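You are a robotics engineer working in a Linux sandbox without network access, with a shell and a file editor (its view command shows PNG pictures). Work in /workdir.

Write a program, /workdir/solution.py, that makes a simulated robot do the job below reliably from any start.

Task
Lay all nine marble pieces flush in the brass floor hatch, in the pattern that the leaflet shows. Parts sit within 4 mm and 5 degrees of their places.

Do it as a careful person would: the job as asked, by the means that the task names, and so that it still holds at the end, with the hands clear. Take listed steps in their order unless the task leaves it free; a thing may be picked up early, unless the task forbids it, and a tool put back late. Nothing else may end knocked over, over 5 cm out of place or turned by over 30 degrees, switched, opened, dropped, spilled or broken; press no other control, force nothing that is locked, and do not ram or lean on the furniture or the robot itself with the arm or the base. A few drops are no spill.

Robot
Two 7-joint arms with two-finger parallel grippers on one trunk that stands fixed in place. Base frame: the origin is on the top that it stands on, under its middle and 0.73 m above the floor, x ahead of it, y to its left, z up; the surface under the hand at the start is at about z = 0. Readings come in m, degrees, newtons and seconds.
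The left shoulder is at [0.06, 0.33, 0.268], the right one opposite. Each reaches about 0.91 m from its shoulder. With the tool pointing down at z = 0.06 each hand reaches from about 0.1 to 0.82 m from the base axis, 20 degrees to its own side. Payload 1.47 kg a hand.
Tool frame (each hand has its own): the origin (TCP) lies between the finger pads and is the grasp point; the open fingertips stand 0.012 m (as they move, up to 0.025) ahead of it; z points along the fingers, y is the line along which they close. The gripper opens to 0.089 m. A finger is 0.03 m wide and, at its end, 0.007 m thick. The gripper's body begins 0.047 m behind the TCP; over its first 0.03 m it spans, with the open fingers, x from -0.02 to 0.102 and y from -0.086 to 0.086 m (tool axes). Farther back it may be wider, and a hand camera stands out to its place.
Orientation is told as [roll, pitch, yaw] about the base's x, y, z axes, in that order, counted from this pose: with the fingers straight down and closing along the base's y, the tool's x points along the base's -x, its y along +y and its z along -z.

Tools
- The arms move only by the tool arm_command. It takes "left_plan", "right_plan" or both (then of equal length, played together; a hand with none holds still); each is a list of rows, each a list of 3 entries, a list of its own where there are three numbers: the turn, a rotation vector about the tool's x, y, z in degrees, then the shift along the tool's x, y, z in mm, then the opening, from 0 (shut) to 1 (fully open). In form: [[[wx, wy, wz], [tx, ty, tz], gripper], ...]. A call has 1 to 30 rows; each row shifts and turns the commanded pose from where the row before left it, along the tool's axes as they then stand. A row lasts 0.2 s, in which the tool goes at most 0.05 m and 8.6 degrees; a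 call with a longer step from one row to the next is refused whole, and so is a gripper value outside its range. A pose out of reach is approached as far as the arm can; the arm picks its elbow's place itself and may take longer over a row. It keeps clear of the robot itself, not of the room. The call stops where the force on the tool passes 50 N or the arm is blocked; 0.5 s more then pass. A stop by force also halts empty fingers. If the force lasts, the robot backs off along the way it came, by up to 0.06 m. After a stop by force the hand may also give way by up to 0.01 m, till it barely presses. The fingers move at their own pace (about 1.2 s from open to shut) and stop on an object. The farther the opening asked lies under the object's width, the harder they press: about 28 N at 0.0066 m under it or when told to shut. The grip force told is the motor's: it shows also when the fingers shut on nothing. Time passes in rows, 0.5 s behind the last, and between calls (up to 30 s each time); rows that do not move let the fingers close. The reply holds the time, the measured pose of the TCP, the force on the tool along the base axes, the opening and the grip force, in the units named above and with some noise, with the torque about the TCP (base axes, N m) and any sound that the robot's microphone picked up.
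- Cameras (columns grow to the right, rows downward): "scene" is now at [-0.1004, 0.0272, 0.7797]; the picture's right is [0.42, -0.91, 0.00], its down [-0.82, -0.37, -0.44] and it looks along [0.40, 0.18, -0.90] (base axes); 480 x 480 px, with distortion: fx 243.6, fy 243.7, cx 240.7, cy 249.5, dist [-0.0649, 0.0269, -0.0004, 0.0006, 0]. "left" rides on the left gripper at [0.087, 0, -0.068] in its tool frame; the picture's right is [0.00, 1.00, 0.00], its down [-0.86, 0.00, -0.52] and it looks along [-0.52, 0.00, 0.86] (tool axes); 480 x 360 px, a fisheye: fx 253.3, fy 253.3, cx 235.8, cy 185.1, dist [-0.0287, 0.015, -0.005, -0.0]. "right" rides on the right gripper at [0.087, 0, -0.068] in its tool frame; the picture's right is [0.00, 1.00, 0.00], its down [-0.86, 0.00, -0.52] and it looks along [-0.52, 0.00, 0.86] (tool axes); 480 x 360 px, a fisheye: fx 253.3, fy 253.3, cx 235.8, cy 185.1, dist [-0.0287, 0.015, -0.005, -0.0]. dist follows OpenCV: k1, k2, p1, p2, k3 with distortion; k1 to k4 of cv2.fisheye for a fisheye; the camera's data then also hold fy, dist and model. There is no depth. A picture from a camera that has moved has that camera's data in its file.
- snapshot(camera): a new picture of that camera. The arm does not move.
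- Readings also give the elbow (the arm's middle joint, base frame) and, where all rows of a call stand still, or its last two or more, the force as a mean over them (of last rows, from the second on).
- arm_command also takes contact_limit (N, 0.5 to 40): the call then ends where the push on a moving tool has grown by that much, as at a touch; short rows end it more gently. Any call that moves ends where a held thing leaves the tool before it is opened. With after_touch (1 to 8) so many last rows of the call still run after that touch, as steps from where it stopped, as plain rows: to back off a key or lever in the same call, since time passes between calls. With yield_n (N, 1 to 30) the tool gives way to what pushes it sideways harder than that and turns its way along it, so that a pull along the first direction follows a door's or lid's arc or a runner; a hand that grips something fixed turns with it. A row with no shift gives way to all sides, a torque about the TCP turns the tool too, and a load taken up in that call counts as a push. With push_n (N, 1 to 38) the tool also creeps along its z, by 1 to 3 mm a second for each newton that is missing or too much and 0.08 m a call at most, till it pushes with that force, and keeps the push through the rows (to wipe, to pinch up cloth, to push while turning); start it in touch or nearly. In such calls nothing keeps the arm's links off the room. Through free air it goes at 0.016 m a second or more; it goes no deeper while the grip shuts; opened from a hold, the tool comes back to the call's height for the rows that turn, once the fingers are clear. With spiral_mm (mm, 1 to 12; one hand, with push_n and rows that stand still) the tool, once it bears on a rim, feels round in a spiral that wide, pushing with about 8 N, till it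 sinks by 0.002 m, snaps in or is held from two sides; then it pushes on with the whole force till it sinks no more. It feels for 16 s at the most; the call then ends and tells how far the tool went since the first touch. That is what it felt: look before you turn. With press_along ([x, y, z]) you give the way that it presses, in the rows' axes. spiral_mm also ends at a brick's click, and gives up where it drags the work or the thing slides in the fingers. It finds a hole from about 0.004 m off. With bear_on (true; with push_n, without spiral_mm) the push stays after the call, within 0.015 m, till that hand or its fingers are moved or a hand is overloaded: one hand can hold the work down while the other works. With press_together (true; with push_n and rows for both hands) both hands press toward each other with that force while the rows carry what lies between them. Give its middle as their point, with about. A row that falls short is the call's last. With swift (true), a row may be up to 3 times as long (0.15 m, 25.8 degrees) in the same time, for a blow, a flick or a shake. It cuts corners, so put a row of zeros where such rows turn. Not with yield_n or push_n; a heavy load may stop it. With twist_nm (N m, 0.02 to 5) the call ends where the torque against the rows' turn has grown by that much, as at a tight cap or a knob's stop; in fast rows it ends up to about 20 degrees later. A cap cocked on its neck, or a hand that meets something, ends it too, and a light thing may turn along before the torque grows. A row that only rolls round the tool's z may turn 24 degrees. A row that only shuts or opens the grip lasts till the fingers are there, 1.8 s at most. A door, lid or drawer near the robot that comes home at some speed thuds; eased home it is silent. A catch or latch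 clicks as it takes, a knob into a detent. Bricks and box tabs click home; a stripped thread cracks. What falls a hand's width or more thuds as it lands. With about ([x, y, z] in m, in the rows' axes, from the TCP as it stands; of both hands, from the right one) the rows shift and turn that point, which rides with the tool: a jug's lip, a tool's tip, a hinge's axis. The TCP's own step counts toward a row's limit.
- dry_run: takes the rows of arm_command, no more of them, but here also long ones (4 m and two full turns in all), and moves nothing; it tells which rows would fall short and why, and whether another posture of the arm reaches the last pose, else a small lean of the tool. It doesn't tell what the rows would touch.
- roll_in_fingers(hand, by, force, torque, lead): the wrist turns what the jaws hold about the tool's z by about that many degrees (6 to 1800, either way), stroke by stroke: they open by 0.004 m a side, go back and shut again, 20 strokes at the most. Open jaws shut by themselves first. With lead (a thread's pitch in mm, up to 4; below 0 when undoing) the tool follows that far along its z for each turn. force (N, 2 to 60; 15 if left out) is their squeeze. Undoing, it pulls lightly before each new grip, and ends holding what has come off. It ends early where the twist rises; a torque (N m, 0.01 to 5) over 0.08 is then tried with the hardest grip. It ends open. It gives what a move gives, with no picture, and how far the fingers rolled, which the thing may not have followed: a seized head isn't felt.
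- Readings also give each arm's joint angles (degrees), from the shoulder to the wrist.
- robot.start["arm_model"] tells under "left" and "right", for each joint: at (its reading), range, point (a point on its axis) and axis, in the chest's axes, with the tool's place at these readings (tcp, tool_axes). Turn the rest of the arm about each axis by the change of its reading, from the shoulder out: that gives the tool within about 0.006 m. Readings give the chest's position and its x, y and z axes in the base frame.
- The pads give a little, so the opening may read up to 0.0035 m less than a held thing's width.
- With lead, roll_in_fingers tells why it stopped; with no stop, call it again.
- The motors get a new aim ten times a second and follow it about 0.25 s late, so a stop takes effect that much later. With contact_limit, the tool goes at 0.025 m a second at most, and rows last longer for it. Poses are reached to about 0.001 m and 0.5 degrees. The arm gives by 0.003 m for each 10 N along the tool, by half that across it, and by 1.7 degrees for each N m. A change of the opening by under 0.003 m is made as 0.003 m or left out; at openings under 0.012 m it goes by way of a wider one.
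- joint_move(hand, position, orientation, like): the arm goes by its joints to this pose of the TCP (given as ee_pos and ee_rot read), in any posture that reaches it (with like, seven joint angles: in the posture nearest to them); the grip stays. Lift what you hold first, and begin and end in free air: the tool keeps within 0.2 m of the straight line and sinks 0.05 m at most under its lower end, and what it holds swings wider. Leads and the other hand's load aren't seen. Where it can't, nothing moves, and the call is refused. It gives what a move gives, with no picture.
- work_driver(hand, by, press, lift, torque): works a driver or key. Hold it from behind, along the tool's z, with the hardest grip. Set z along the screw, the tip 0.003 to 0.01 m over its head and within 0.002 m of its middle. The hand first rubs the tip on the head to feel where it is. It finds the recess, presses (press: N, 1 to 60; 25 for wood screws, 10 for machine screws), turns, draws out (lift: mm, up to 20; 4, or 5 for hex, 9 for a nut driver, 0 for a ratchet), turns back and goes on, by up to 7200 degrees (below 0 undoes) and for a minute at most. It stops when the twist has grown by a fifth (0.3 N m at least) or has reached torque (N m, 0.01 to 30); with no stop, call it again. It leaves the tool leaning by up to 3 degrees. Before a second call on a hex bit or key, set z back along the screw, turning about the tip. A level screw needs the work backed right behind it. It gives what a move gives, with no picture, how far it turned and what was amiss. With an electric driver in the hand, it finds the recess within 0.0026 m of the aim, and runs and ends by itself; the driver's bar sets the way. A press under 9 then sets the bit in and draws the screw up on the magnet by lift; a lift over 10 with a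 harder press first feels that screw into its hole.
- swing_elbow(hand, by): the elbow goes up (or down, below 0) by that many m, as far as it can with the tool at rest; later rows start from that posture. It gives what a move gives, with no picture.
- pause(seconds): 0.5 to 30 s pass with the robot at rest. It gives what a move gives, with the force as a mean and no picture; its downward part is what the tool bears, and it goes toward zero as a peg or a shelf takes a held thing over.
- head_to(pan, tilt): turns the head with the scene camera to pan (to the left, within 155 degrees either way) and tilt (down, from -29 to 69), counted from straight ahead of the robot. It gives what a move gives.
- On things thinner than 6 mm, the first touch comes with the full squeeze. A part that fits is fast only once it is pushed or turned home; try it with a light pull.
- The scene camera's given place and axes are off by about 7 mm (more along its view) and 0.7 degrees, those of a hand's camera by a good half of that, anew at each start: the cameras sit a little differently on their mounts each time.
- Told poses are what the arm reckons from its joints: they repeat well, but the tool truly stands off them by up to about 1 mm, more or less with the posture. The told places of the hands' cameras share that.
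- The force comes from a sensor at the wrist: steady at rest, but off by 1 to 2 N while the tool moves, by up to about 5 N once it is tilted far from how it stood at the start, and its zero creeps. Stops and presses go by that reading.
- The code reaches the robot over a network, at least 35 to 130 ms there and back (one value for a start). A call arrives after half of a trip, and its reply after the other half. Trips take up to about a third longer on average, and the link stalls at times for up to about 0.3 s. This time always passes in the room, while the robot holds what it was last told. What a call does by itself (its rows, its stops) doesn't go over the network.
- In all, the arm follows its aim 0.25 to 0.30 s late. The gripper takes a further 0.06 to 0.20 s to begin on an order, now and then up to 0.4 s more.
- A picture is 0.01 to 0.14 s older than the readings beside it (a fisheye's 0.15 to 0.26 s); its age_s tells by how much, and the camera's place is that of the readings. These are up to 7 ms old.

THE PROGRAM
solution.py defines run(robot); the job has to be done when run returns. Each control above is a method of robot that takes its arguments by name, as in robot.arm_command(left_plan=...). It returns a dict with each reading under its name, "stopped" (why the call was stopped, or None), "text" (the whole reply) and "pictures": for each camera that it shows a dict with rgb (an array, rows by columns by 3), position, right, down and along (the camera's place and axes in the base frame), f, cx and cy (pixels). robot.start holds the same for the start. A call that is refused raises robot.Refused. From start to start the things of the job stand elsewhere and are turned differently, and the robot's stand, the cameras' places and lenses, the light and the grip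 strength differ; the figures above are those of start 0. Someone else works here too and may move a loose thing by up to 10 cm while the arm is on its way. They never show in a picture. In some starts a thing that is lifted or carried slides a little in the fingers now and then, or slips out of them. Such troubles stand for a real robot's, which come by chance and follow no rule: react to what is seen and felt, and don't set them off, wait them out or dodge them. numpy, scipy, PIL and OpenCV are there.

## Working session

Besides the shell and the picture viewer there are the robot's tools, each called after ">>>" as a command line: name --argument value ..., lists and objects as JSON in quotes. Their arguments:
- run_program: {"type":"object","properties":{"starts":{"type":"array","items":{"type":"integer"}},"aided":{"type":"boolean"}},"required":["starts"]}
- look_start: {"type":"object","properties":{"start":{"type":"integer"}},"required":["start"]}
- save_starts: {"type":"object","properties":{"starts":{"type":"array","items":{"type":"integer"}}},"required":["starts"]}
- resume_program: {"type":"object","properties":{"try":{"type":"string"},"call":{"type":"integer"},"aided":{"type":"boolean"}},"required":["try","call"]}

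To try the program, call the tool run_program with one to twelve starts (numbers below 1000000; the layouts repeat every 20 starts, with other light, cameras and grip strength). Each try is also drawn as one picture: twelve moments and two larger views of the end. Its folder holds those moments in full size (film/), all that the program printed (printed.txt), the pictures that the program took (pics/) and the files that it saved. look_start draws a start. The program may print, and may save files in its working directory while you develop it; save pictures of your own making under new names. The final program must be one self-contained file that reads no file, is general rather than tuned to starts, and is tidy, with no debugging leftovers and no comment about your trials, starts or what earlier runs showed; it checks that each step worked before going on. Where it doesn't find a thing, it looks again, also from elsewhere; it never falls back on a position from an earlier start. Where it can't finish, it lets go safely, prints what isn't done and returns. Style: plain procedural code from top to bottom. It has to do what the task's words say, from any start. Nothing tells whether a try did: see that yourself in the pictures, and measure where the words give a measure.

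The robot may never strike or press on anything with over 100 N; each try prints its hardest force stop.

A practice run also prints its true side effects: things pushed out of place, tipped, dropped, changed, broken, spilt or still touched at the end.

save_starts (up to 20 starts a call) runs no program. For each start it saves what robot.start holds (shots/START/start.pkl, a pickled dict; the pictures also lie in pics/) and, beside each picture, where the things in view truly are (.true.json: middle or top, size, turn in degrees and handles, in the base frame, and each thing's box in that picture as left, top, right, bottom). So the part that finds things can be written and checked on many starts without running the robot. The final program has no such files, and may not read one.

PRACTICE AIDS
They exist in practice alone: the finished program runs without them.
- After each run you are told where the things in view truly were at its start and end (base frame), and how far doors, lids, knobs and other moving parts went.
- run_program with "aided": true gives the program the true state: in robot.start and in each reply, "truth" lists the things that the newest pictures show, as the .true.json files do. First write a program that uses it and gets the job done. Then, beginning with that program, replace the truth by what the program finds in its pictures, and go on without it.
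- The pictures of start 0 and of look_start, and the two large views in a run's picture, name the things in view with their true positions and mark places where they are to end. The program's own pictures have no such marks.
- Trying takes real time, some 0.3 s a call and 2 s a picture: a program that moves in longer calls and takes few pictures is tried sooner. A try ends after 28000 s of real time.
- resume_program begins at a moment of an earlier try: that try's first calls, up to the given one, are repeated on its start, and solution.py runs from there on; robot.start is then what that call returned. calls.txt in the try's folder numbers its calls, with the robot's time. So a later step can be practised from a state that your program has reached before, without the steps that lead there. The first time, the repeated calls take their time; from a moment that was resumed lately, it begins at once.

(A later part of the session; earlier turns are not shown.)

View /workdir/v/a.png

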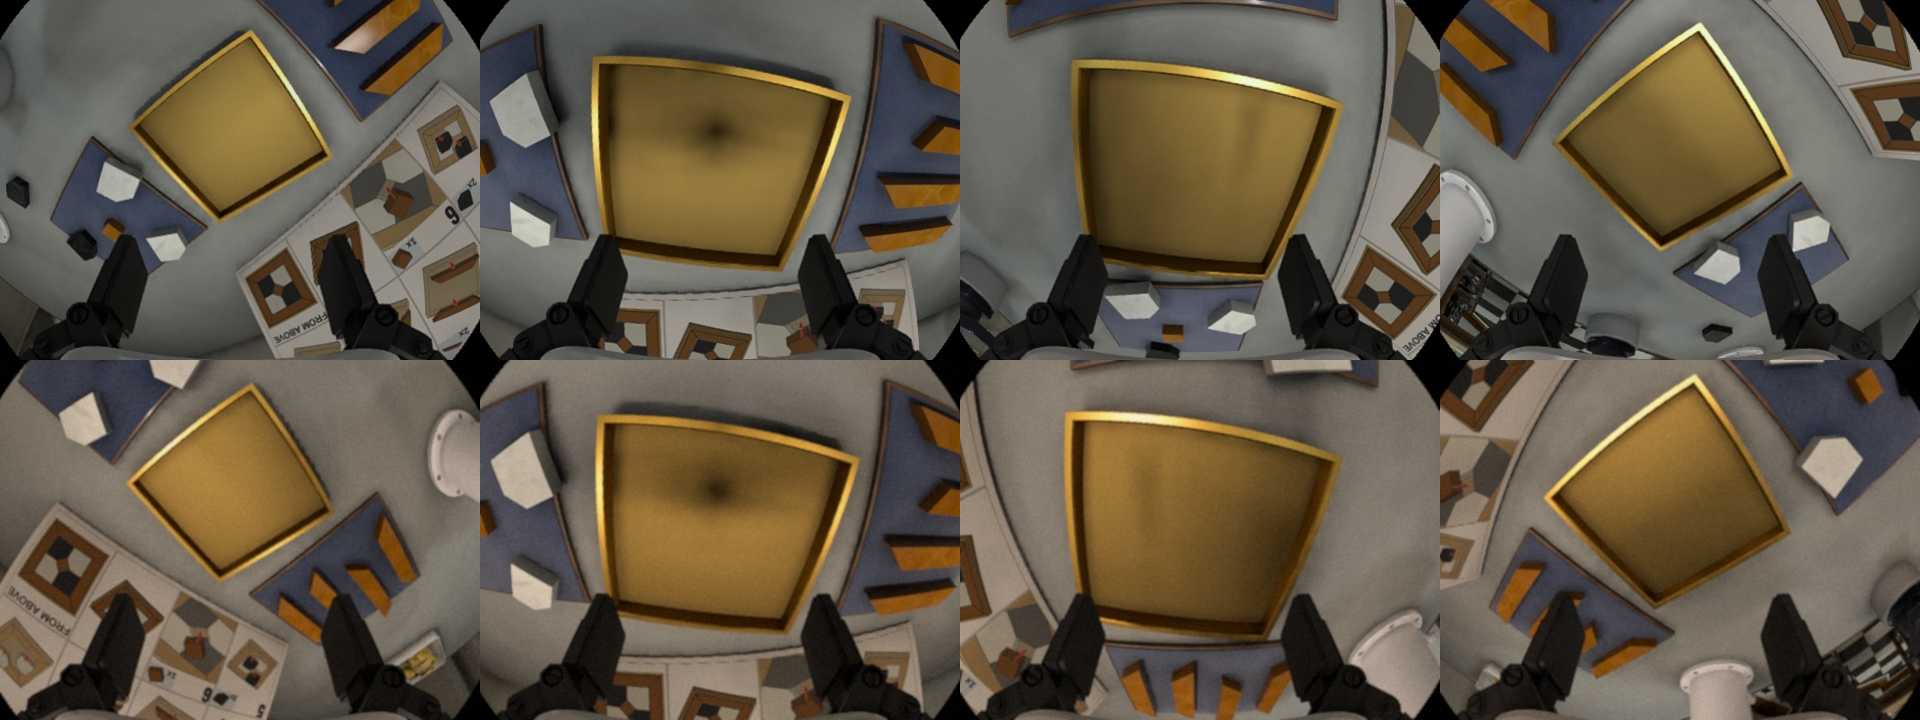

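```bash
cd /workdir; ls; wc -l src/*.py; cat src/a_geom.py src/b_fit.py
```

```text
__pycache__
build.sh
cam.py
dev.py
dims.py
e1.py
e2.py
e3.py
e4.py
e5.py
e6.py
hooks.py
mkexp.py
p
pics
probe_base.py
runs
shots
solution.py
src
start0
t1.py
t2.py
t3.py
t4.py
v
watch.py
   87 src/a_geom.py
  220 src/b_fit.py
  153 src/c_find.py
  237 src/d_move.py
   85 src/e_survey.py
  335 src/f_handle.py
 1117 total
"""Lays the nine marble pieces in the brass floor hatch, in the leaflet's order and pattern.

Lengths are in metres, angles in degrees, poses are 4 x 4 matrices in the base frame.
"""
import cv2
import numpy as np
from scipy.spatial.transform import Rotation

MM = 0.001
THICK = 16 * MM
RIM_TOP = 22 * MM
RIM_OUTER = 81 * MM
RIM_INNER = 76 * MM
WALL = 75.3 * MM
STRIP = MM * np.array([[-74.3, -12.2], [74.3, -12.2], [49.9, 12.2], [-49.9, 12.2]])
TILE = MM * np.array([[24.7, 24.7], [-24.7, 24.7], [-24.7, -6.0], [-6.0, -24.7], [24.7, -24.7]])
SQUARE = np.array([[1.0, 1.0], [-1.0, 1.0], [-1.0, -1.0], [1.0, -1.0]])
OUTLINE = {"strip": STRIP, "white": TILE, "black": TILE, "diamond": 13.1 * MM * SQUARE}


# ---------------------------------------------------------------- poses and outlines

def pose(x=0.0, y=0.0, z=0.0, yaw=0.0, pitch=0.0, roll=0.0):
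    T = np.eye(4)
    T[:3, :3] = Rotation.from_euler("xyz", [roll, pitch, yaw], degrees=True).as_matrix()
    T[:3, 3] = x, y, z
    return T


def nudge(step):
    """The pose of a shift (first three numbers) and a rotation vector in radians (last three)."""
    T = np.eye(4)
    T[:3, :3] = Rotation.from_rotvec(step[3:]).as_matrix()
    T[:3, 3] = step[:3]
    return T


def step_of(T):
    return np.concatenate([T[:3, 3], Rotation.from_matrix(T[:3, :3]).as_rotvec()])


def inverse(T):
    return np.linalg.inv(T)


def apply(T, points):
    return points @ T[:3, :3].T + T[:3, 3]


def unit(v):
    return v / np.maximum(np.linalg.norm(v, axis=-1, keepdims=True), 1e-12)


def wrap(angle, period=360):
    return (angle + period / 2) % period - period / 2


def yaw_of(T):
    return np.degrees(np.arctan2(T[1, 0], T[0, 0]))


def tilt_of(T):
    return np.degrees(np.arccos(min(1.0, abs(T[2, 2]))))


def at_height(outline, z):
    return np.column_stack([outline, np.full(len(outline), z)])


def corners(kind):
    return np.vstack([at_height(OUTLINE[kind], z) for z in (THICK / 2, -THICK / 2)])


def side_normals(outline):
    along = unit(np.roll(outline, -1, 0) - outline)
    return np.column_stack([along[:, 1], -along[:, 0]])


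def along_outline(outline, spacing, margin=0.0):
    """Evenly spaced points on a closed outline, each with the number of its side."""
    points, sides = [], []
    for i, (a, b) in enumerate(zip(outline, np.roll(outline, -1, 0))):
        length = np.linalg.norm(b - a)
        count = max(3, int(length / spacing))
        points.append(a + np.linspace(margin, length - margin, count)[:, None] * (b - a) / length)
        sides += [i] * count
    return np.vstack(points), np.array(sides)


# ---------------------------------------------------------------- edge models

def edge_ring(outline, z, face, spacing, inward=False):
    """Rows of (point, direction, normal of the level face, normal of the side face) round an outline."""
    points, sides = along_outline(outline, spacing, 2.5 * MM)
    normal = at_height(side_normals(outline)[sides], 0.0)
    level = np.tile([0.0, 0.0, face], (len(points), 1))
    return np.stack([at_height(points, z), np.cross([0, 0, 1], normal), level, -normal if inward else normal], 1)


def piece_edges(kind):
    spacing = {"strip": 4 * MM, "diamond": 2 * MM}.get(kind, 3 * MM)
    return np.vstack([edge_ring(OUTLINE[kind], face * THICK / 2, face, spacing) for face in (1, -1)])


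EDGES = {kind: piece_edges(kind) for kind in OUTLINE}
EDGES["hatch"] = np.vstack([edge_ring(RIM_OUTER * SQUARE, 0.0, 1, 5 * MM),
                            edge_ring(RIM_INNER * SQUARE, 0.0, 1, 5 * MM, inward=True),
                            edge_ring(RIM_OUTER * SQUARE, -RIM_TOP, -1, 10 * MM)])


# ---------------------------------------------------------------- pictures

def to_pixels(view, points):
    """Projects base frame points through the view's lens."""
    local = (points - view["pose"][:3, 3]) @ view["pose"][:3, :3]
    x, y, z = local[..., 0], local[..., 1], local[..., 2]
    k = view["dist"]
    if view["model"] == "fisheye":
        radius = np.maximum(np.hypot(x, y), 1e-9)
        angle = np.arctan2(radius, z)
        a2 = angle * angle
        scale = angle * (1 + a2 * (k[0] + a2 * (k[1] + a2 * (k[2] + a2 * k[3])))) / radius
        u, v = x * scale, y * scale
    else:
        a, b = x / np.maximum(z, 1e-3), y / np.maximum(z, 1e-3)
        r2 = a * a + b * b
        scale = 1 + r2 * (k[0] + r2 * (k[1] + r2 * k[4]))
        u = a * scale + 2 * k[2] * a * b + k[3] * (r2 + 2 * a * a)
        v = b * scale + 2 * k[3] * a * b + k[2] * (r2 + 2 * b * b)
    return np.stack([view["f"] * u + view["cx"], view["fy"] * v + view["cy"]], -1)


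def sample(image, pixels, how=cv2.INTER_LINEAR):
    flat = np.clip(pixels, -999, 9999).astype(np.float32).reshape(len(pixels), -1, 2)
    return cv2.remap(image, flat, None, how).reshape(pixels.shape[:-1] + image.shape[2:])


def cover(view, points, margin=3):
    """The view with the convex body spanned by the points blanked out."""
    pairs = points[:, None, None] + np.linspace(0, 1, 5)[:, None] * (points[None, :, None] - points[:, None, None])
    hull = cv2.convexHull(np.round(to_pixels(view, pairs.reshape(-1, 3))).astype(np.int32))
    clear = view["clear"].copy()
    cv2.fillConvexPoly(clear, hull, 0)
    cv2.polylines(clear, [hull], True, 0, 2 * margin)
    return dict(view, clear=clear)


def fingertip_reach(width):
    """How far the fingertips stand ahead of the TCP; the jaws swing on 55 mm links."""
    return np.sqrt((55 * MM) ** 2 - ((width - 19 * MM) / 2) ** 2) - 30 * MM


def box(xs, ys, zs):
    return np.array([[x, y, z] for x in xs for y in ys for z in zs])


def finger_boxes(width):
    """Boxes in the tool frame round each finger's pad and round its knuckle."""
    tip, boxes = fingertip_reach(width), []
    for side in (1, -1):
        inner = side * width / 2
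        boxes.append(box([-16 * MM, 16 * MM], [inner, inner + side * 8 * MM], [tip, tip - 40 * MM]))
        boxes.append(np.vstack([box([-18 * MM, 18 * MM], [inner, inner + side * 16 * MM], [tip - 30 * MM]),
                                box([-20 * MM, 20 * MM], [side * 15 * MM, inner + side * 50 * MM], [-47 * MM])]))
    return boxes


def make_view(picture, mount=np.eye(4), tool=None, width=None):
    """A picture with its camera's pose and a mask of the pixels that show the room."""
    camera = np.eye(4)
    camera[:3, :3] = Rotation.from_matrix(np.column_stack([picture[k] for k in ("right", "down", "along")])).as_matrix()
    camera[:3, 3] = picture["position"]
    rows, columns = picture["rgb"].shape[:2]
    clear = np.zeros((rows, columns), np.uint8)
    clear[4:-4, 4:-4] = 1
    view = {key: picture[key] for key in ("f", "fy", "cx", "cy", "dist", "model")}
    view.update(pose=camera @ mount, image=picture["rgb"].astype(np.float32), clear=clear, tool=tool)
    if tool is not None:
        v, u = np.mgrid[:rows, :columns]
        clear[(np.hypot(u - view["cx"], v - view["cy"]) > 245) | (v > rows - 30)] = 0
        for body in finger_boxes(width):
            view = cover(view, apply(tool, body), 4)
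    return view


# ---------------------------------------------------------------- fitting a model to edges

PROFILE_STEP = 0.5


def trace(view, edges, T, reach):
    """Looks across each visible model edge.

    Gives the edge strength at offsets of -reach to reach pixels, and how many pixels the edge
    moves for a small step of the model's pose and of the camera's pose.
    """
    points = apply(T, edges[:, 0])
    to_eye = unit(view["pose"][:3, 3] - points) @ T[:3, :3]
    level, side = (to_eye * edges[:, 2]).sum(1), (to_eye * edges[:, 3]).sum(1)
    pixels = to_pixels(view, points)
    seen = ((level > 0) | (side > 0.12)) & (sample(view["clear"], pixels[:, None], cv2.INTER_NEAREST)[:, 0] > 0)
    if not seen.any():
        return np.zeros((0, int(2 * reach / PROFILE_STEP) + 1)), np.zeros((0, 6)), np.zeros((0, 6)), edges[:0]
    points, pixels, edges = points[seen], pixels[seen], edges[seen]
    slope = np.stack([to_pixels(view, points + 1e-4 * axis) - pixels for axis in T[:3, :3].T], 2) / 1e-4
    tangent = unit(np.einsum("nij,nj->ni", slope, edges[:, 1]))
    normal = tangent[:, ::-1] * [1, -1]
    offsets = np.arange(-reach - 1, reach + 1.01, PROFILE_STEP)
    grid = (pixels[:, None, None] + offsets[:, None, None] * normal[:, None, None]
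            + np.arange(-2, 3)[:, None] * tangent[:, None, None])
    colour = np.sqrt(np.maximum(sample(view["image"], grid, cv2.INTER_CUBIC).mean(2), 0) + 10)
    strength = np.linalg.norm(colour[:, 4:] - colour[:, :-4], axis=2)
    pull = np.einsum("ni,nij->nj", normal, slope)
    by_model = np.hstack([pull, np.cross(edges[:, 0], pull)])
    in_camera = inverse(view["pose"]) @ T
    pull = pull @ in_camera[:3, :3].T
    by_camera = -np.hstack([pull, np.cross(apply(in_camera, edges[:, 0]), pull)])
    return strength, by_model, by_camera, edges


def peaks(strength):
    """The strength at its local maxima, and their offsets in pixels."""
    before, middle, after = strength[:, :-2], strength[:, 1:-1], strength[:, 2:]
    height = np.where((middle >= before) & (middle > after), middle, 0.0)
    fine = 0.5 * (before - after) / np.minimum(before - 2 * middle + after, -1e-6)
    offset = (np.arange(middle.shape[1]) - middle.shape[1] // 2 + np.clip(fine, -1, 1)) * PROFILE_STEP
    return height, offset


def weight_of(height):
    """Counts a clear edge as 1 and grain as 0."""
    return height ** 2 / (height ** 2 + 0.6 ** 2)


def nearest_edges(strength):
    """For each profile the offset of the edge that belongs to it, and how clear that edge is."""
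    height, offset = peaks(strength)
    best = np.argmax(weight_of(height) * np.exp(-offset ** 2 / 4.5), 1)
    rows = np.arange(len(best))
    return offset[rows, best], weight_of(height[rows, best])


def search_step(traces, spread, pixel_tolerance, random):
    """The pose step, among many drawn within the spread, that lays most of the model on edges."""
    height, _ = peaks(np.vstack([t[0] for t in traces]))
    slopes = np.vstack([t[1] for t in traces])
    bins = np.arange(height.shape[1])
    bell = np.exp(-0.5 * ((bins[:, None] - bins) * PROFILE_STEP / pixel_tolerance) ** 2)
    reward = np.pad((weight_of(height)[:, None, :] * bell).max(2), ((0, 0), (1, 1)))
    rows = np.arange(len(reward))

    def score(steps):
        columns = np.rint(steps @ slopes.T / PROFILE_STEP).astype(int) + reward.shape[1] // 2
        return reward[rows, np.clip(columns, 0, reward.shape[1] - 1)].mean(1) - 0.002 * ((steps / spread) ** 2).sum(1)

    steps = random.normal(size=(1500, 6)) * spread
    steps[0] = 0
    for scale in (0.5, 0.35, 0.25, 0.15, 0.1, 0.05):
        best = steps[np.argsort(-score(steps))[:40]]
        scatter = random.normal(size=(600, 6)) * spread * scale * (random.random((600, 6)) < 0.6)
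        steps = np.vstack([best, np.repeat(best, 15, 0) + scatter])
    return steps[np.argmax(score(steps))]


def fit(views, edges, guess, doubt):
    """Fits a model to the views, from a guess with that doubt along and about the model's three axes.

    Gives the pose and the share of the model's visible edges that the pictures bear out.
    """
    spread = np.concatenate([doubt[:3], np.radians(doubt[3:])]) + 1e-6
    random = np.random.default_rng(0)
    T = guess
    for scale, tolerance in ((1.0, 1.5), (0.4, 0.9)):
        slopes = np.vstack([trace(view, edges, T, 1)[1] for view in views])
        if len(slopes) < 12:
            return guess, 0.0
        reach = int(np.clip(3 * np.linalg.norm(slopes * spread * scale, axis=1).mean(), 3, 30))
        T = T @ nudge(search_step([trace(view, edges, T, reach) for view in views], spread * scale, tolerance, random))
    for _ in range(6):
        traces = [trace(view, edges, T, 3) for view in views]
        slopes = np.vstack([t[1] for t in traces])
        if len(slopes) < 12:
            return guess, 0.0
        offset, clarity = nearest_edges(np.vstack([t[0] for t in traces]))
        weight = clarity / (1 + (offset / 0.6) ** 2)
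        drift = step_of(inverse(guess) @ T)
        T = T @ nudge(np.linalg.solve(slopes.T * weight @ slopes + np.diag(1 / spread ** 2),
                                      slopes.T @ (weight * offset) - drift / spread ** 2))
    return T, float(np.mean(clarity * np.exp(-offset ** 2 / 2)))


def fit_mount(views, hatch):
    """Finds how a hand camera truly sits on its mount from several views of the hatch."""
    own = [fit([view], EDGES["hatch"], hatch, [4 * MM, 4 * MM, 4 * MM, 0.3, 0.3, 1]) for view in views]
    usable = [(view, T) for view, (T, support) in zip(views, own) if support > 0.4]
    if len(usable) < 3:
        return None
    rows, wanted = [], []
    for view, T in usable:
        strength, by_model, by_camera, _ = trace(view, EDGES["hatch"], T, 3)
        offset, clarity = nearest_edges(strength)
        weight = np.sqrt(clarity / (1 + (offset / 0.6) ** 2))
        rows.append(np.hstack([by_model, by_camera]) * weight[:, None])
        wanted.append((offset + by_model @ step_of(inverse(hatch) @ T)) * weight)
    spread = np.array([0.02, 0.02, 0.5 * MM, 1e-5, 1e-5, 0.1] + [4 * MM] * 3 + [0.007] * 3)
    step = np.linalg.lstsq(np.vstack(rows + [np.diag(3 / spread)]), np.concatenate(wanted + [np.zeros(12)]), rcond=None)[0]
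    return nudge(step[6:]), hatch @ nudge(step[:6])
```

```bash
cd /workdir; cat src/c_find.py src/d_move.py
```

```text
# ---------------------------------------------------------------- finding things

WORKSPACE = np.array([[0.0, -0.5], [0.64, 0.72]])
CELL = 2 * MM
LEAFLET = np.array([[0.0, 0.21, 0.0], [0.0, -0.21, 0.0], [0.135, -0.21, 0.265], [0.135, 0.21, 0.265]])


def likeness(kind, rgb):
    """A value that is higher by 1 or more on a thing of this kind than on what lies round it."""
    tone = np.sqrt(np.maximum(rgb, 0) + 10)
    if kind == "hatch":
        return (tone[..., 1] - tone[..., 2]) / 1.5
    if kind == "white":
        return tone.min(-1) / 1.3
    if kind == "black":
        return -tone.max(-1) / 1.3
    return (tone[..., 0] - tone[..., 1]) / 0.8


def probes(kind):
    """Pairs of points just inside and just outside the outline of a kind."""
    outline = RIM_OUTER * SQUARE if kind == "hatch" else OUTLINE[kind]
    spacing, gap = {"hatch": (20 * MM, 5 * MM), "strip": (10 * MM, 3 * MM)}.get(kind, (8 * MM, 3 * MM))
    points, sides = along_outline(outline, spacing, 5 * MM)
    normals = side_normals(outline)[sides]
    return at_height(points - gap * normals, 0.0), at_height(points + gap * normals, 0.0)


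def contrast(view, kind, T):
    """The share of a piece's outline along which the view shows the right step in colour."""
    inner, outer = (to_pixels(view, apply(T, p + [0, 0, THICK / 2]))[:, None] for p in probes(kind))
    seen = (sample(view["clear"], inner, cv2.INTER_NEAREST) & sample(view["clear"], outer, cv2.INTER_NEAREST)) > 0
    step = likeness(kind, sample(view["image"], inner)) - likeness(kind, sample(view["image"], outer))
    return float(np.mean(np.clip(step, -0.5, 1) * seen))


def candidates(view, kind, count, area=WORKSPACE):
    """The places in the area where the view, seen from above, looks most like the kind: (score, x, y, yaw)."""
    pad = 64
    xs, ys = (np.arange(low - pad * CELL, high + pad * CELL, CELL) for low, high in area.T)
    pixels = to_pixels(view, np.stack(np.broadcast_arrays(xs[:, None], ys, RIM_TOP), -1))
    seen = sample(view["clear"], pixels, cv2.INTER_NEAREST) > 0
    value = np.where(seen, likeness(kind, sample(view["image"], pixels)), np.nan).astype(np.float32)
    shape = (len(xs) - 2 * pad, len(ys) - 2 * pad)
    best, best_yaw = np.zeros(shape, np.float32), np.zeros(shape)
    period, step = {"hatch": (90, 3), "strip": (360, 4), "diamond": (90, 15)}.get(kind, (360, 10))
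    for yaw in range(0, period, step):
        inner, outer = (np.rint(apply(pose(yaw=yaw), p)[:, :2] / CELL).astype(int) + pad for p in probes(kind))
        score = np.zeros(shape, np.float32)
        for (a, b), (c, d) in zip(inner, outer):
            difference = value[a:a + shape[0], b:b + shape[1]] - value[c:c + shape[0], d:d + shape[1]]
            score += np.clip(cv2.patchNaNs(difference, 0.0), -0.5, 1)
        best_yaw[score > best] = yaw
        best = np.maximum(best, score)
    best = cv2.GaussianBlur(best / len(inner), (0, 0), 0.7)
    found = []
    for _ in range(count):
        i, j = np.unravel_index(np.argmax(best), shape)
        if best[i, j] > 0.45:
            found.append((float(best[i, j]), xs[i + pad], ys[j + pad], best_yaw[i, j]))
        cv2.circle(best, (int(j), int(i)), 14, 0, -1)
    return found


def find_hatch(view):
    """The pose of the middle of the hatch's rim, with its x axis as near to straight ahead as may be."""
    for score, x, y, yaw in candidates(view, "hatch", 1):
        if score > 0.6:
            return pose(x, y, RIM_TOP, wrap(yaw, 90))
    return None


def find_leaflet(view):
    """The pose of the middle of the leaflet's foot, from the pale sheet's outline round its drawings."""
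    along, up = np.linspace(0.05, 0.95, 9), LEAFLET[3] - LEAFLET[0]
    spots = [(u, v) for u in along for v in (0, 1)] + [(u, v) for u in (0, 1) for v in along]
    outward = np.array([[(u == 1) - 1.0 * (u == 0), (v == 1) - 1.0 * (v == 0)] for u, v in spots]) * [0.02, 0.03]
    inner, outer = (LEAFLET[0] + (np.array(spots) + sign * outward) @ [LEAFLET[1] - LEAFLET[0], up] for sign in (-0.6, 1))
    drawings = LEAFLET[0] + np.array([[u, v] for u in (0.14, 0.38, 0.62, 0.86) for v in (0.2, 0.62)]) @ [
        LEAFLET[1] - LEAFLET[0], up]
    tone = np.sqrt(view["image"] + 10)
    bright = tone.sum(2)
    warm = cv2.GaussianBlur(tone[..., 0] - tone[..., 2], (0, 0), 2)
    warm -= np.median(warm)
    feet = np.array([[x, y, 0] for x in np.arange(0.3, 0.75, 0.006) for y in np.arange(-0.3, 0.6, 0.008)])
    best = (0.45, None)
    for yaw in range(-36, 37, 3):
        spots_in, spots_out, spots_drawn = (to_pixels(view, feet[:, None] + apply(pose(yaw=yaw), p))
                                            for p in (inner, outer, drawings))
        score = 0.7 * np.clip((sample(bright, spots_in) - sample(bright, spots_out)) / 3, -0.5, 1).mean(1)
        score += 0.3 * np.clip(sample(warm, spots_drawn), 0, 1).mean(1)
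        if score.max() > best[0]:
            best = (score.max(), pose(*feet[np.argmax(score)], yaw))
    return best[1]


def support_of(fitted):
    return fitted[1]


def level_pose(T, z):
    return pose(T[0, 3], T[1, 3], z, yaw_of(T))


def fit_piece(views, kind, guess, shift=3 * MM, any_way_round=False):
    """Fits a loose piece, which may lie flat or lean on something. Gives its pose and support."""
    turns = {"strip": (0, 180), "diamond": (0,)}.get(kind, (0, 90, 180, 270)) if any_way_round else (0,)
    doubt = [shift, shift, 3 * MM, 10, 4, 2] if kind == "strip" else [shift, shift, 3 * MM, 9, 9, 5]
    first = max((fit(views, EDGES[kind], guess @ pose(yaw=turn), doubt) for turn in turns), key=support_of)
    leaning, support = max(first, fit(views, EDGES[kind], first[0], doubt), key=support_of)
    flat = fit(views, EDGES[kind], level_pose(leaning, leaning[2, 3]), [1.5 * MM, 1.5 * MM, 3 * MM, 0, 0, 1.5])
    # What leans stands on the table or higher, and rises by at least the thickness of a board.
    underside = apply(leaning, at_height(OUTLINE[kind], -THICK / 2))[:, 2]
    if np.ptp(underside) > 6 * MM and underside.min() > -3 * MM and support > support_of(flat) + 0.04:
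        return leaning, support
    return flat


def gap_between(a, b):
    """The width of the gap between two convex outlines; below 0 where they overlap."""
    def beyond(first, second):
        normals = side_normals(first)
        return ((second @ normals.T).min(0) - (first * normals).sum(1)).max()
    return max(beyond(a, b), beyond(b, a))


def footprint(kind, T):
    outline = apply(T, at_height(OUTLINE[kind], 0.0))[:, :2]
    return outline if T[2, 2] > 0 else outline[::-1]


def find_pieces(views, kind, count, taken, area=WORKSPACE):
    """Up to count pieces of a kind, best first, that do not coincide with any of the taken (kind, pose)."""
    guesses = []
    for score, x, y, yaw in sorted((c for view in views for c in candidates(view, kind, count + 5, area)), reverse=True):
        guess = pose(x, y, RIM_TOP - THICK / 2, yaw)
        if not any(np.hypot(*(guess - other)[:2, 3]) < 8 * MM for other in guesses + [T for k, T in taken if k == kind]):
            guesses.append(guess)
    scored = []
    for guess in guesses[:2 * count + 4]:
        T, support = fit_piece(views, kind, guess, 4 * MM, any_way_round=True)
        colour = max(contrast(view, kind, T) for view in views)
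        if support > 0.6 and colour > 0.55 and -2 * MM < T[2, 3] < 50 * MM:
            scored.append((support + colour, T))
    found = []
    for _, T in sorted(scored, key=lambda s: -s[0]):
        others = taken + [(kind, other) for other in found]
        if all(gap_between(footprint(kind, T), footprint(k, other)) > -6 * MM or T[2, 3] > other[2, 3] + 7 * MM
               for k, other in others):
            found.append(T)
    return found[:count]


# ---------------------------------------------------------------- moving the hands

SIDE = {"left": 1, "right": -1}
OTHER = {"left": "right", "right": "left"}
SHOULDER = {hand: np.array([0.06, 0.33 * side, 0.268]) for hand, side in SIDE.items()}
DOWN = np.diag([-1.0, 1.0, -1.0, 1.0])
FULL_OPENING = 89 * MM

# What the program knows: the last reading, each hand's opening and camera mount,
# the poses of the hatch and the leaflet, the loose pieces and the laid ones.
known = {}


def reading(hand, name):
    return known["reading"][hand + "_" + name]


def wrench(hand):
    return np.concatenate([reading(hand, "wrist_force"), reading(hand, "wrist_torque")])


def tool_pose(hand):
    roll, pitch, yaw = reading(hand, "ee_rot")
    return pose(*reading(hand, "ee_pos"), yaw, pitch, roll) @ DOWN


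def upright(x, y, z, heading, lean=0.0):
    """A tool pose pointing down; with lean the camera's side rises."""
    return pose(x, y, z, heading, lean) @ DOWN


def heading_of(tool):
    return yaw_of(tool @ DOWN)


def raised(T, by):
    return pose(z=by) @ T


def raised_to(T, height):
    return raised(T, max(0.0, height - T[2, 3]))


def backed_off(tool, by):
    return tool @ pose(z=-by)


def mismatch(a, b):
    """How far two poses are apart, with a turn counted at an arm of 0.1 m."""
    step = step_of(inverse(a) @ b)
    return np.linalg.norm(step[:3]) + 0.1 * np.linalg.norm(step[3:])


def bearing(hand, tool):
    x, y = tool[:2, 3] - SHOULDER[hand][:2]
    return np.degrees(np.arctan2(y, x))


def wrist_angle(hand, tool):
    """Where the wrist stands in its one turn of travel, from 0 to 360."""
    return (heading_of(tool) - bearing(hand, tool)) % 360


def interpolate(hand, waypoints, step=40 * MM, turn_step=8.0):
    """Poses from the tool through the waypoints, turning the way round that the wrist allows."""
    path = [tool_pose(hand)]
    wrist = 180 + SIDE[hand] * reading(hand, "joint angles")[6]
    wrist += wrap(wrist_angle(hand, path[0]) - wrist)
    for goal in waypoints:
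        start = path[-1]
        turn = wrap(heading_of(goal) - heading_of(start))
        wrist += turn - wrap(bearing(hand, goal) - bearing(hand, start))
        detour = 360 * (int(wrist < -12) - int(wrist > 372)) * (mismatch(start, goal) > 40 * MM)
        turn, wrist = turn + detour, wrist + detour
        lean = step_of(inverse(pose(yaw=turn) @ start) @ goal) * [0, 0, 0, 1, 1, 1]
        distance = np.linalg.norm(goal[:3, 3] - start[:3, 3])
        count = int(np.ceil(max(distance / step, (abs(turn) + np.degrees(np.linalg.norm(lean))) / turn_step) - 1e-6))
        for share in np.arange(1, count + 1) / max(count, 1):
            T = pose(yaw=turn * share) @ start @ nudge(lean * share)
            T[:3, 3] = start[:3, 3] + share * (goal[:3, 3] - start[:3, 3])
            path.append(T)
    return path


def rows_of(path, opening):
    steps = [step_of(inverse(a) @ b) for a, b in zip(path, path[1:])]
    grip = float(np.clip(opening / FULL_OPENING, 0, 1))
    return [[np.degrees(s[3:]).tolist(), (s[:3] / MM).tolist(), grip] for s in steps]


def move(robot, hand, waypoints, step=40 * MM, settle=0, **limits):
    """Moves through the waypoints and rests for settle rows. Tells whether the hand got there unhindered."""
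    path = interpolate(hand, waypoints, step)
    path += [path[-1]] * settle
    for first in range(0, len(path) - 1, 30):
        part = path[first:first + 31]
        known["reading"] = robot.arm_command(**{hand + "_plan": rows_of(part, known["opening"][hand])}, **limits)
        if known["reading"]["stopped"] or mismatch(part[-1], tool_pose(hand)) > 12 * MM:
            return False
    return True


def creep(robot, hand, waypoints, force=3.0, step=1.5 * MM):
    """Moves slowly and stops at a touch. Tells whether nothing was touched."""
    return move(robot, hand, waypoints, step, contact_limit=force)


def set_opening(robot, hand, opening):
    known["opening"][hand] = opening
    move(robot, hand, [], settle=1)


def in_reach(robot, hand, waypoints):
    path = interpolate(hand, waypoints, 80 * MM, 30.0)
    if len(path) > 31:
        path = interpolate(hand, waypoints, 300 * MM, 90.0)
    if len(path) < 2:
        return True
    try:
        return "fall short" not in robot.dry_run(**{hand + "_plan": rows_of(path, known["opening"][hand])})["text"]
    except robot.Refused:
        return False


def look(robot, hand):
    picture = robot.snapshot(camera=hand)["pictures"][hand]
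    return make_view(picture, known["mount"][hand], tool_pose(hand), reading(hand, "gripper_width"))


def look_from_head(robot):
    return make_view(robot.snapshot(camera="scene")["pictures"]["scene"])


def park(robot, hand):
    """Takes the hand up and out to its own side, with the elbow upright."""
    side = SIDE[hand]
    rest = upright(0.22, 0.58 * side, 0.34, 180 + 30 * side)
    if mismatch(tool_pose(hand), rest) < 10 * MM:
        return
    move(robot, hand, [raised_to(tool_pose(hand), 0.33)])
    like = [-side * bearing(hand, rest), -35, 0, 135, 0, 80, side * (wrist_angle(hand, rest) - 180)]
    try:
        known["reading"] = robot.joint_move(hand=hand, position=rest[:3, 3].tolist(),
                                            orientation=[0, 0, float(heading_of(rest))], like=[float(a) for a in like])
    except robot.Refused:
        move(robot, hand, [upright(0.33, 0.33 * side, 0.34, 90 * side), rest])


def take_turn(robot, hand):
    """Makes room for this hand, and brings it forward if it is parked."""
    park(robot, OTHER[hand])
    known["busy"] = hand
    _, y, z = tool_pose(hand)[:3, 3]
    if SIDE[hand] * y > 0.55 and z > 0.3:
        move(robot, hand, [upright(0.32, 0.3 * SIDE[hand], 0.3, 90 * SIDE[hand])])


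# ---------------------------------------------------------------- keeping clear

def lattice(xs, ys, zs, spacing):
    return box(*(np.linspace(a, b, 2 + int(abs(b - a) / spacing)) for a, b in (xs, ys, zs)))


# The gripper's knuckles, its camera and the wrist, as points in the tool frame.
HAND_BODY = np.vstack([lattice((-0.02, 0.02), (-0.086, 0.086), (-0.047, -0.11), 0.03),
                       lattice((0.02, 0.105), (-0.04, 0.04), (-0.047, -0.12), 0.03),
                       lattice((-0.045, 0.045), (-0.05, 0.05), (-0.11, -0.3), 0.05)])
CARRY_HEIGHT = 0.078


def distance_to(points, outline, T, bottom, top):
    """How far the points keep from a prism on the outline; below 0 where one is inside."""
    local = apply(inverse(T), points)
    normals = side_normals(outline)
    beside = (local[:, :2] @ normals.T - (outline * normals).sum(1)).max(1)
    return np.maximum(beside, np.maximum(bottom - local[:, 2], local[:, 2] - top)).min()


def room_by_leaflet(points):
    if known["leaflet"] is None:
        return 0.47 - points[:, 0].max()
    section = np.array([[0.0, 0.0], [0.193, 0.0], LEAFLET[2, ::2]])
    return distance_to(points, section, known["leaflet"] @ pose(roll=90), -0.21, 0.21)


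def room_by_robot(hand, points):
    """How far the points keep from the arm's own foot, from the other arm and from the head's post."""
    columns = np.array([SHOULDER[hand][:2], SHOULDER[OTHER[hand]][:2], [0.0, 0.0]])
    return (np.linalg.norm(points[:, None, :2] - columns, axis=2) - [0.066, 0.1, 0.05]).min()


def room_by_pieces(points, pieces):
    """How far the points keep from the pieces (kind, pose) and from the hatch's walls."""
    wall = np.array([[RIM_OUTER, RIM_OUTER], [WALL, RIM_OUTER], [WALL, -RIM_OUTER], [RIM_OUTER, -RIM_OUTER]])
    room = [distance_to(points, wall, known["hatch"] @ pose(yaw=yaw), -RIM_TOP, 0.0) for yaw in (0, 90, 180, 270)]
    return min(room + [distance_to(points, OUTLINE[kind], T, -THICK / 2, THICK / 2) for kind, T in pieces])


def room_in_reach(hand, tool):
    """How far the wrist keeps from the arm's folded and stretched limits."""
    wrist = tool[:3, 3] - 0.247 * tool[:3, 2] - SHOULDER[hand]
    span = np.hypot(np.hypot(*wrist[:2]) - 0.076, wrist[2])
    return min(span - 0.095, 0.645 - span)


def awkwardness(hand, tool):
    """Small for a tool pose with room to spare, more as it gets tight, infinite where it can't be."""
    body = apply(tool, HAND_BODY)
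    leaflet, reach, columns = room_by_leaflet(body), room_in_reach(hand, tool), room_by_robot(hand, body)
    floor = body[:, 2].min() - 33 * MM
    if leaflet < 12 * MM or reach < 0 or columns < 0 or floor < 0:
        return np.inf
    wrist = abs(wrist_angle(hand, tool) - 180)
    shortfalls = [1 - leaflet / 0.06, 1 - reach / 0.04, 1 - columns / 0.04, 1 - floor / 0.025, (wrist - 155) / 40]
    return sum(max(0.0, s) for s in shortfalls) + np.hypot(*(tool[:3, 3] - SHOULDER[hand])[:2])


def travel(robot, hand, goal, height=CARRY_HEIGHT, load=np.zeros((0, 3)), onward=()):
    """Goes to the goal by the first route, at that height or more, that is clear and in reach.

    The load is what the hand holds, as points in the tool frame; the onward poses have to be in reach too.
    """
    start, body = tool_pose(hand), np.vstack([HAND_BODY, load])
    ends = min(room_by_leaflet(apply(T, body)) for T in (start, goal))
    middle = (start[:3, 3] + goal[:3, 3]) / 2
    spots = [None, (0.3, start[1, 3]), (0.3, middle[1]), (0.26, middle[1]), (0.27, 0.05)]
    for level in (height, max(height, 0.15), 0.3):
        up, over = (raised_to(T, level) for T in (start, goal))
        for spot in spots:
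            via = [] if spot is None else [upright(*spot, up[2, 3], heading_of(T)) for T in (start, goal)]
            route = [up] + via + [over, goal]
            room = min(room_by_leaflet(apply(T, body)) for T in interpolate(hand, route))
            if room > min(25 * MM, ends - 2 * MM) and in_reach(robot, hand, route + list(onward)):
                return move(robot, hand, route, settle=1)
    return False
```

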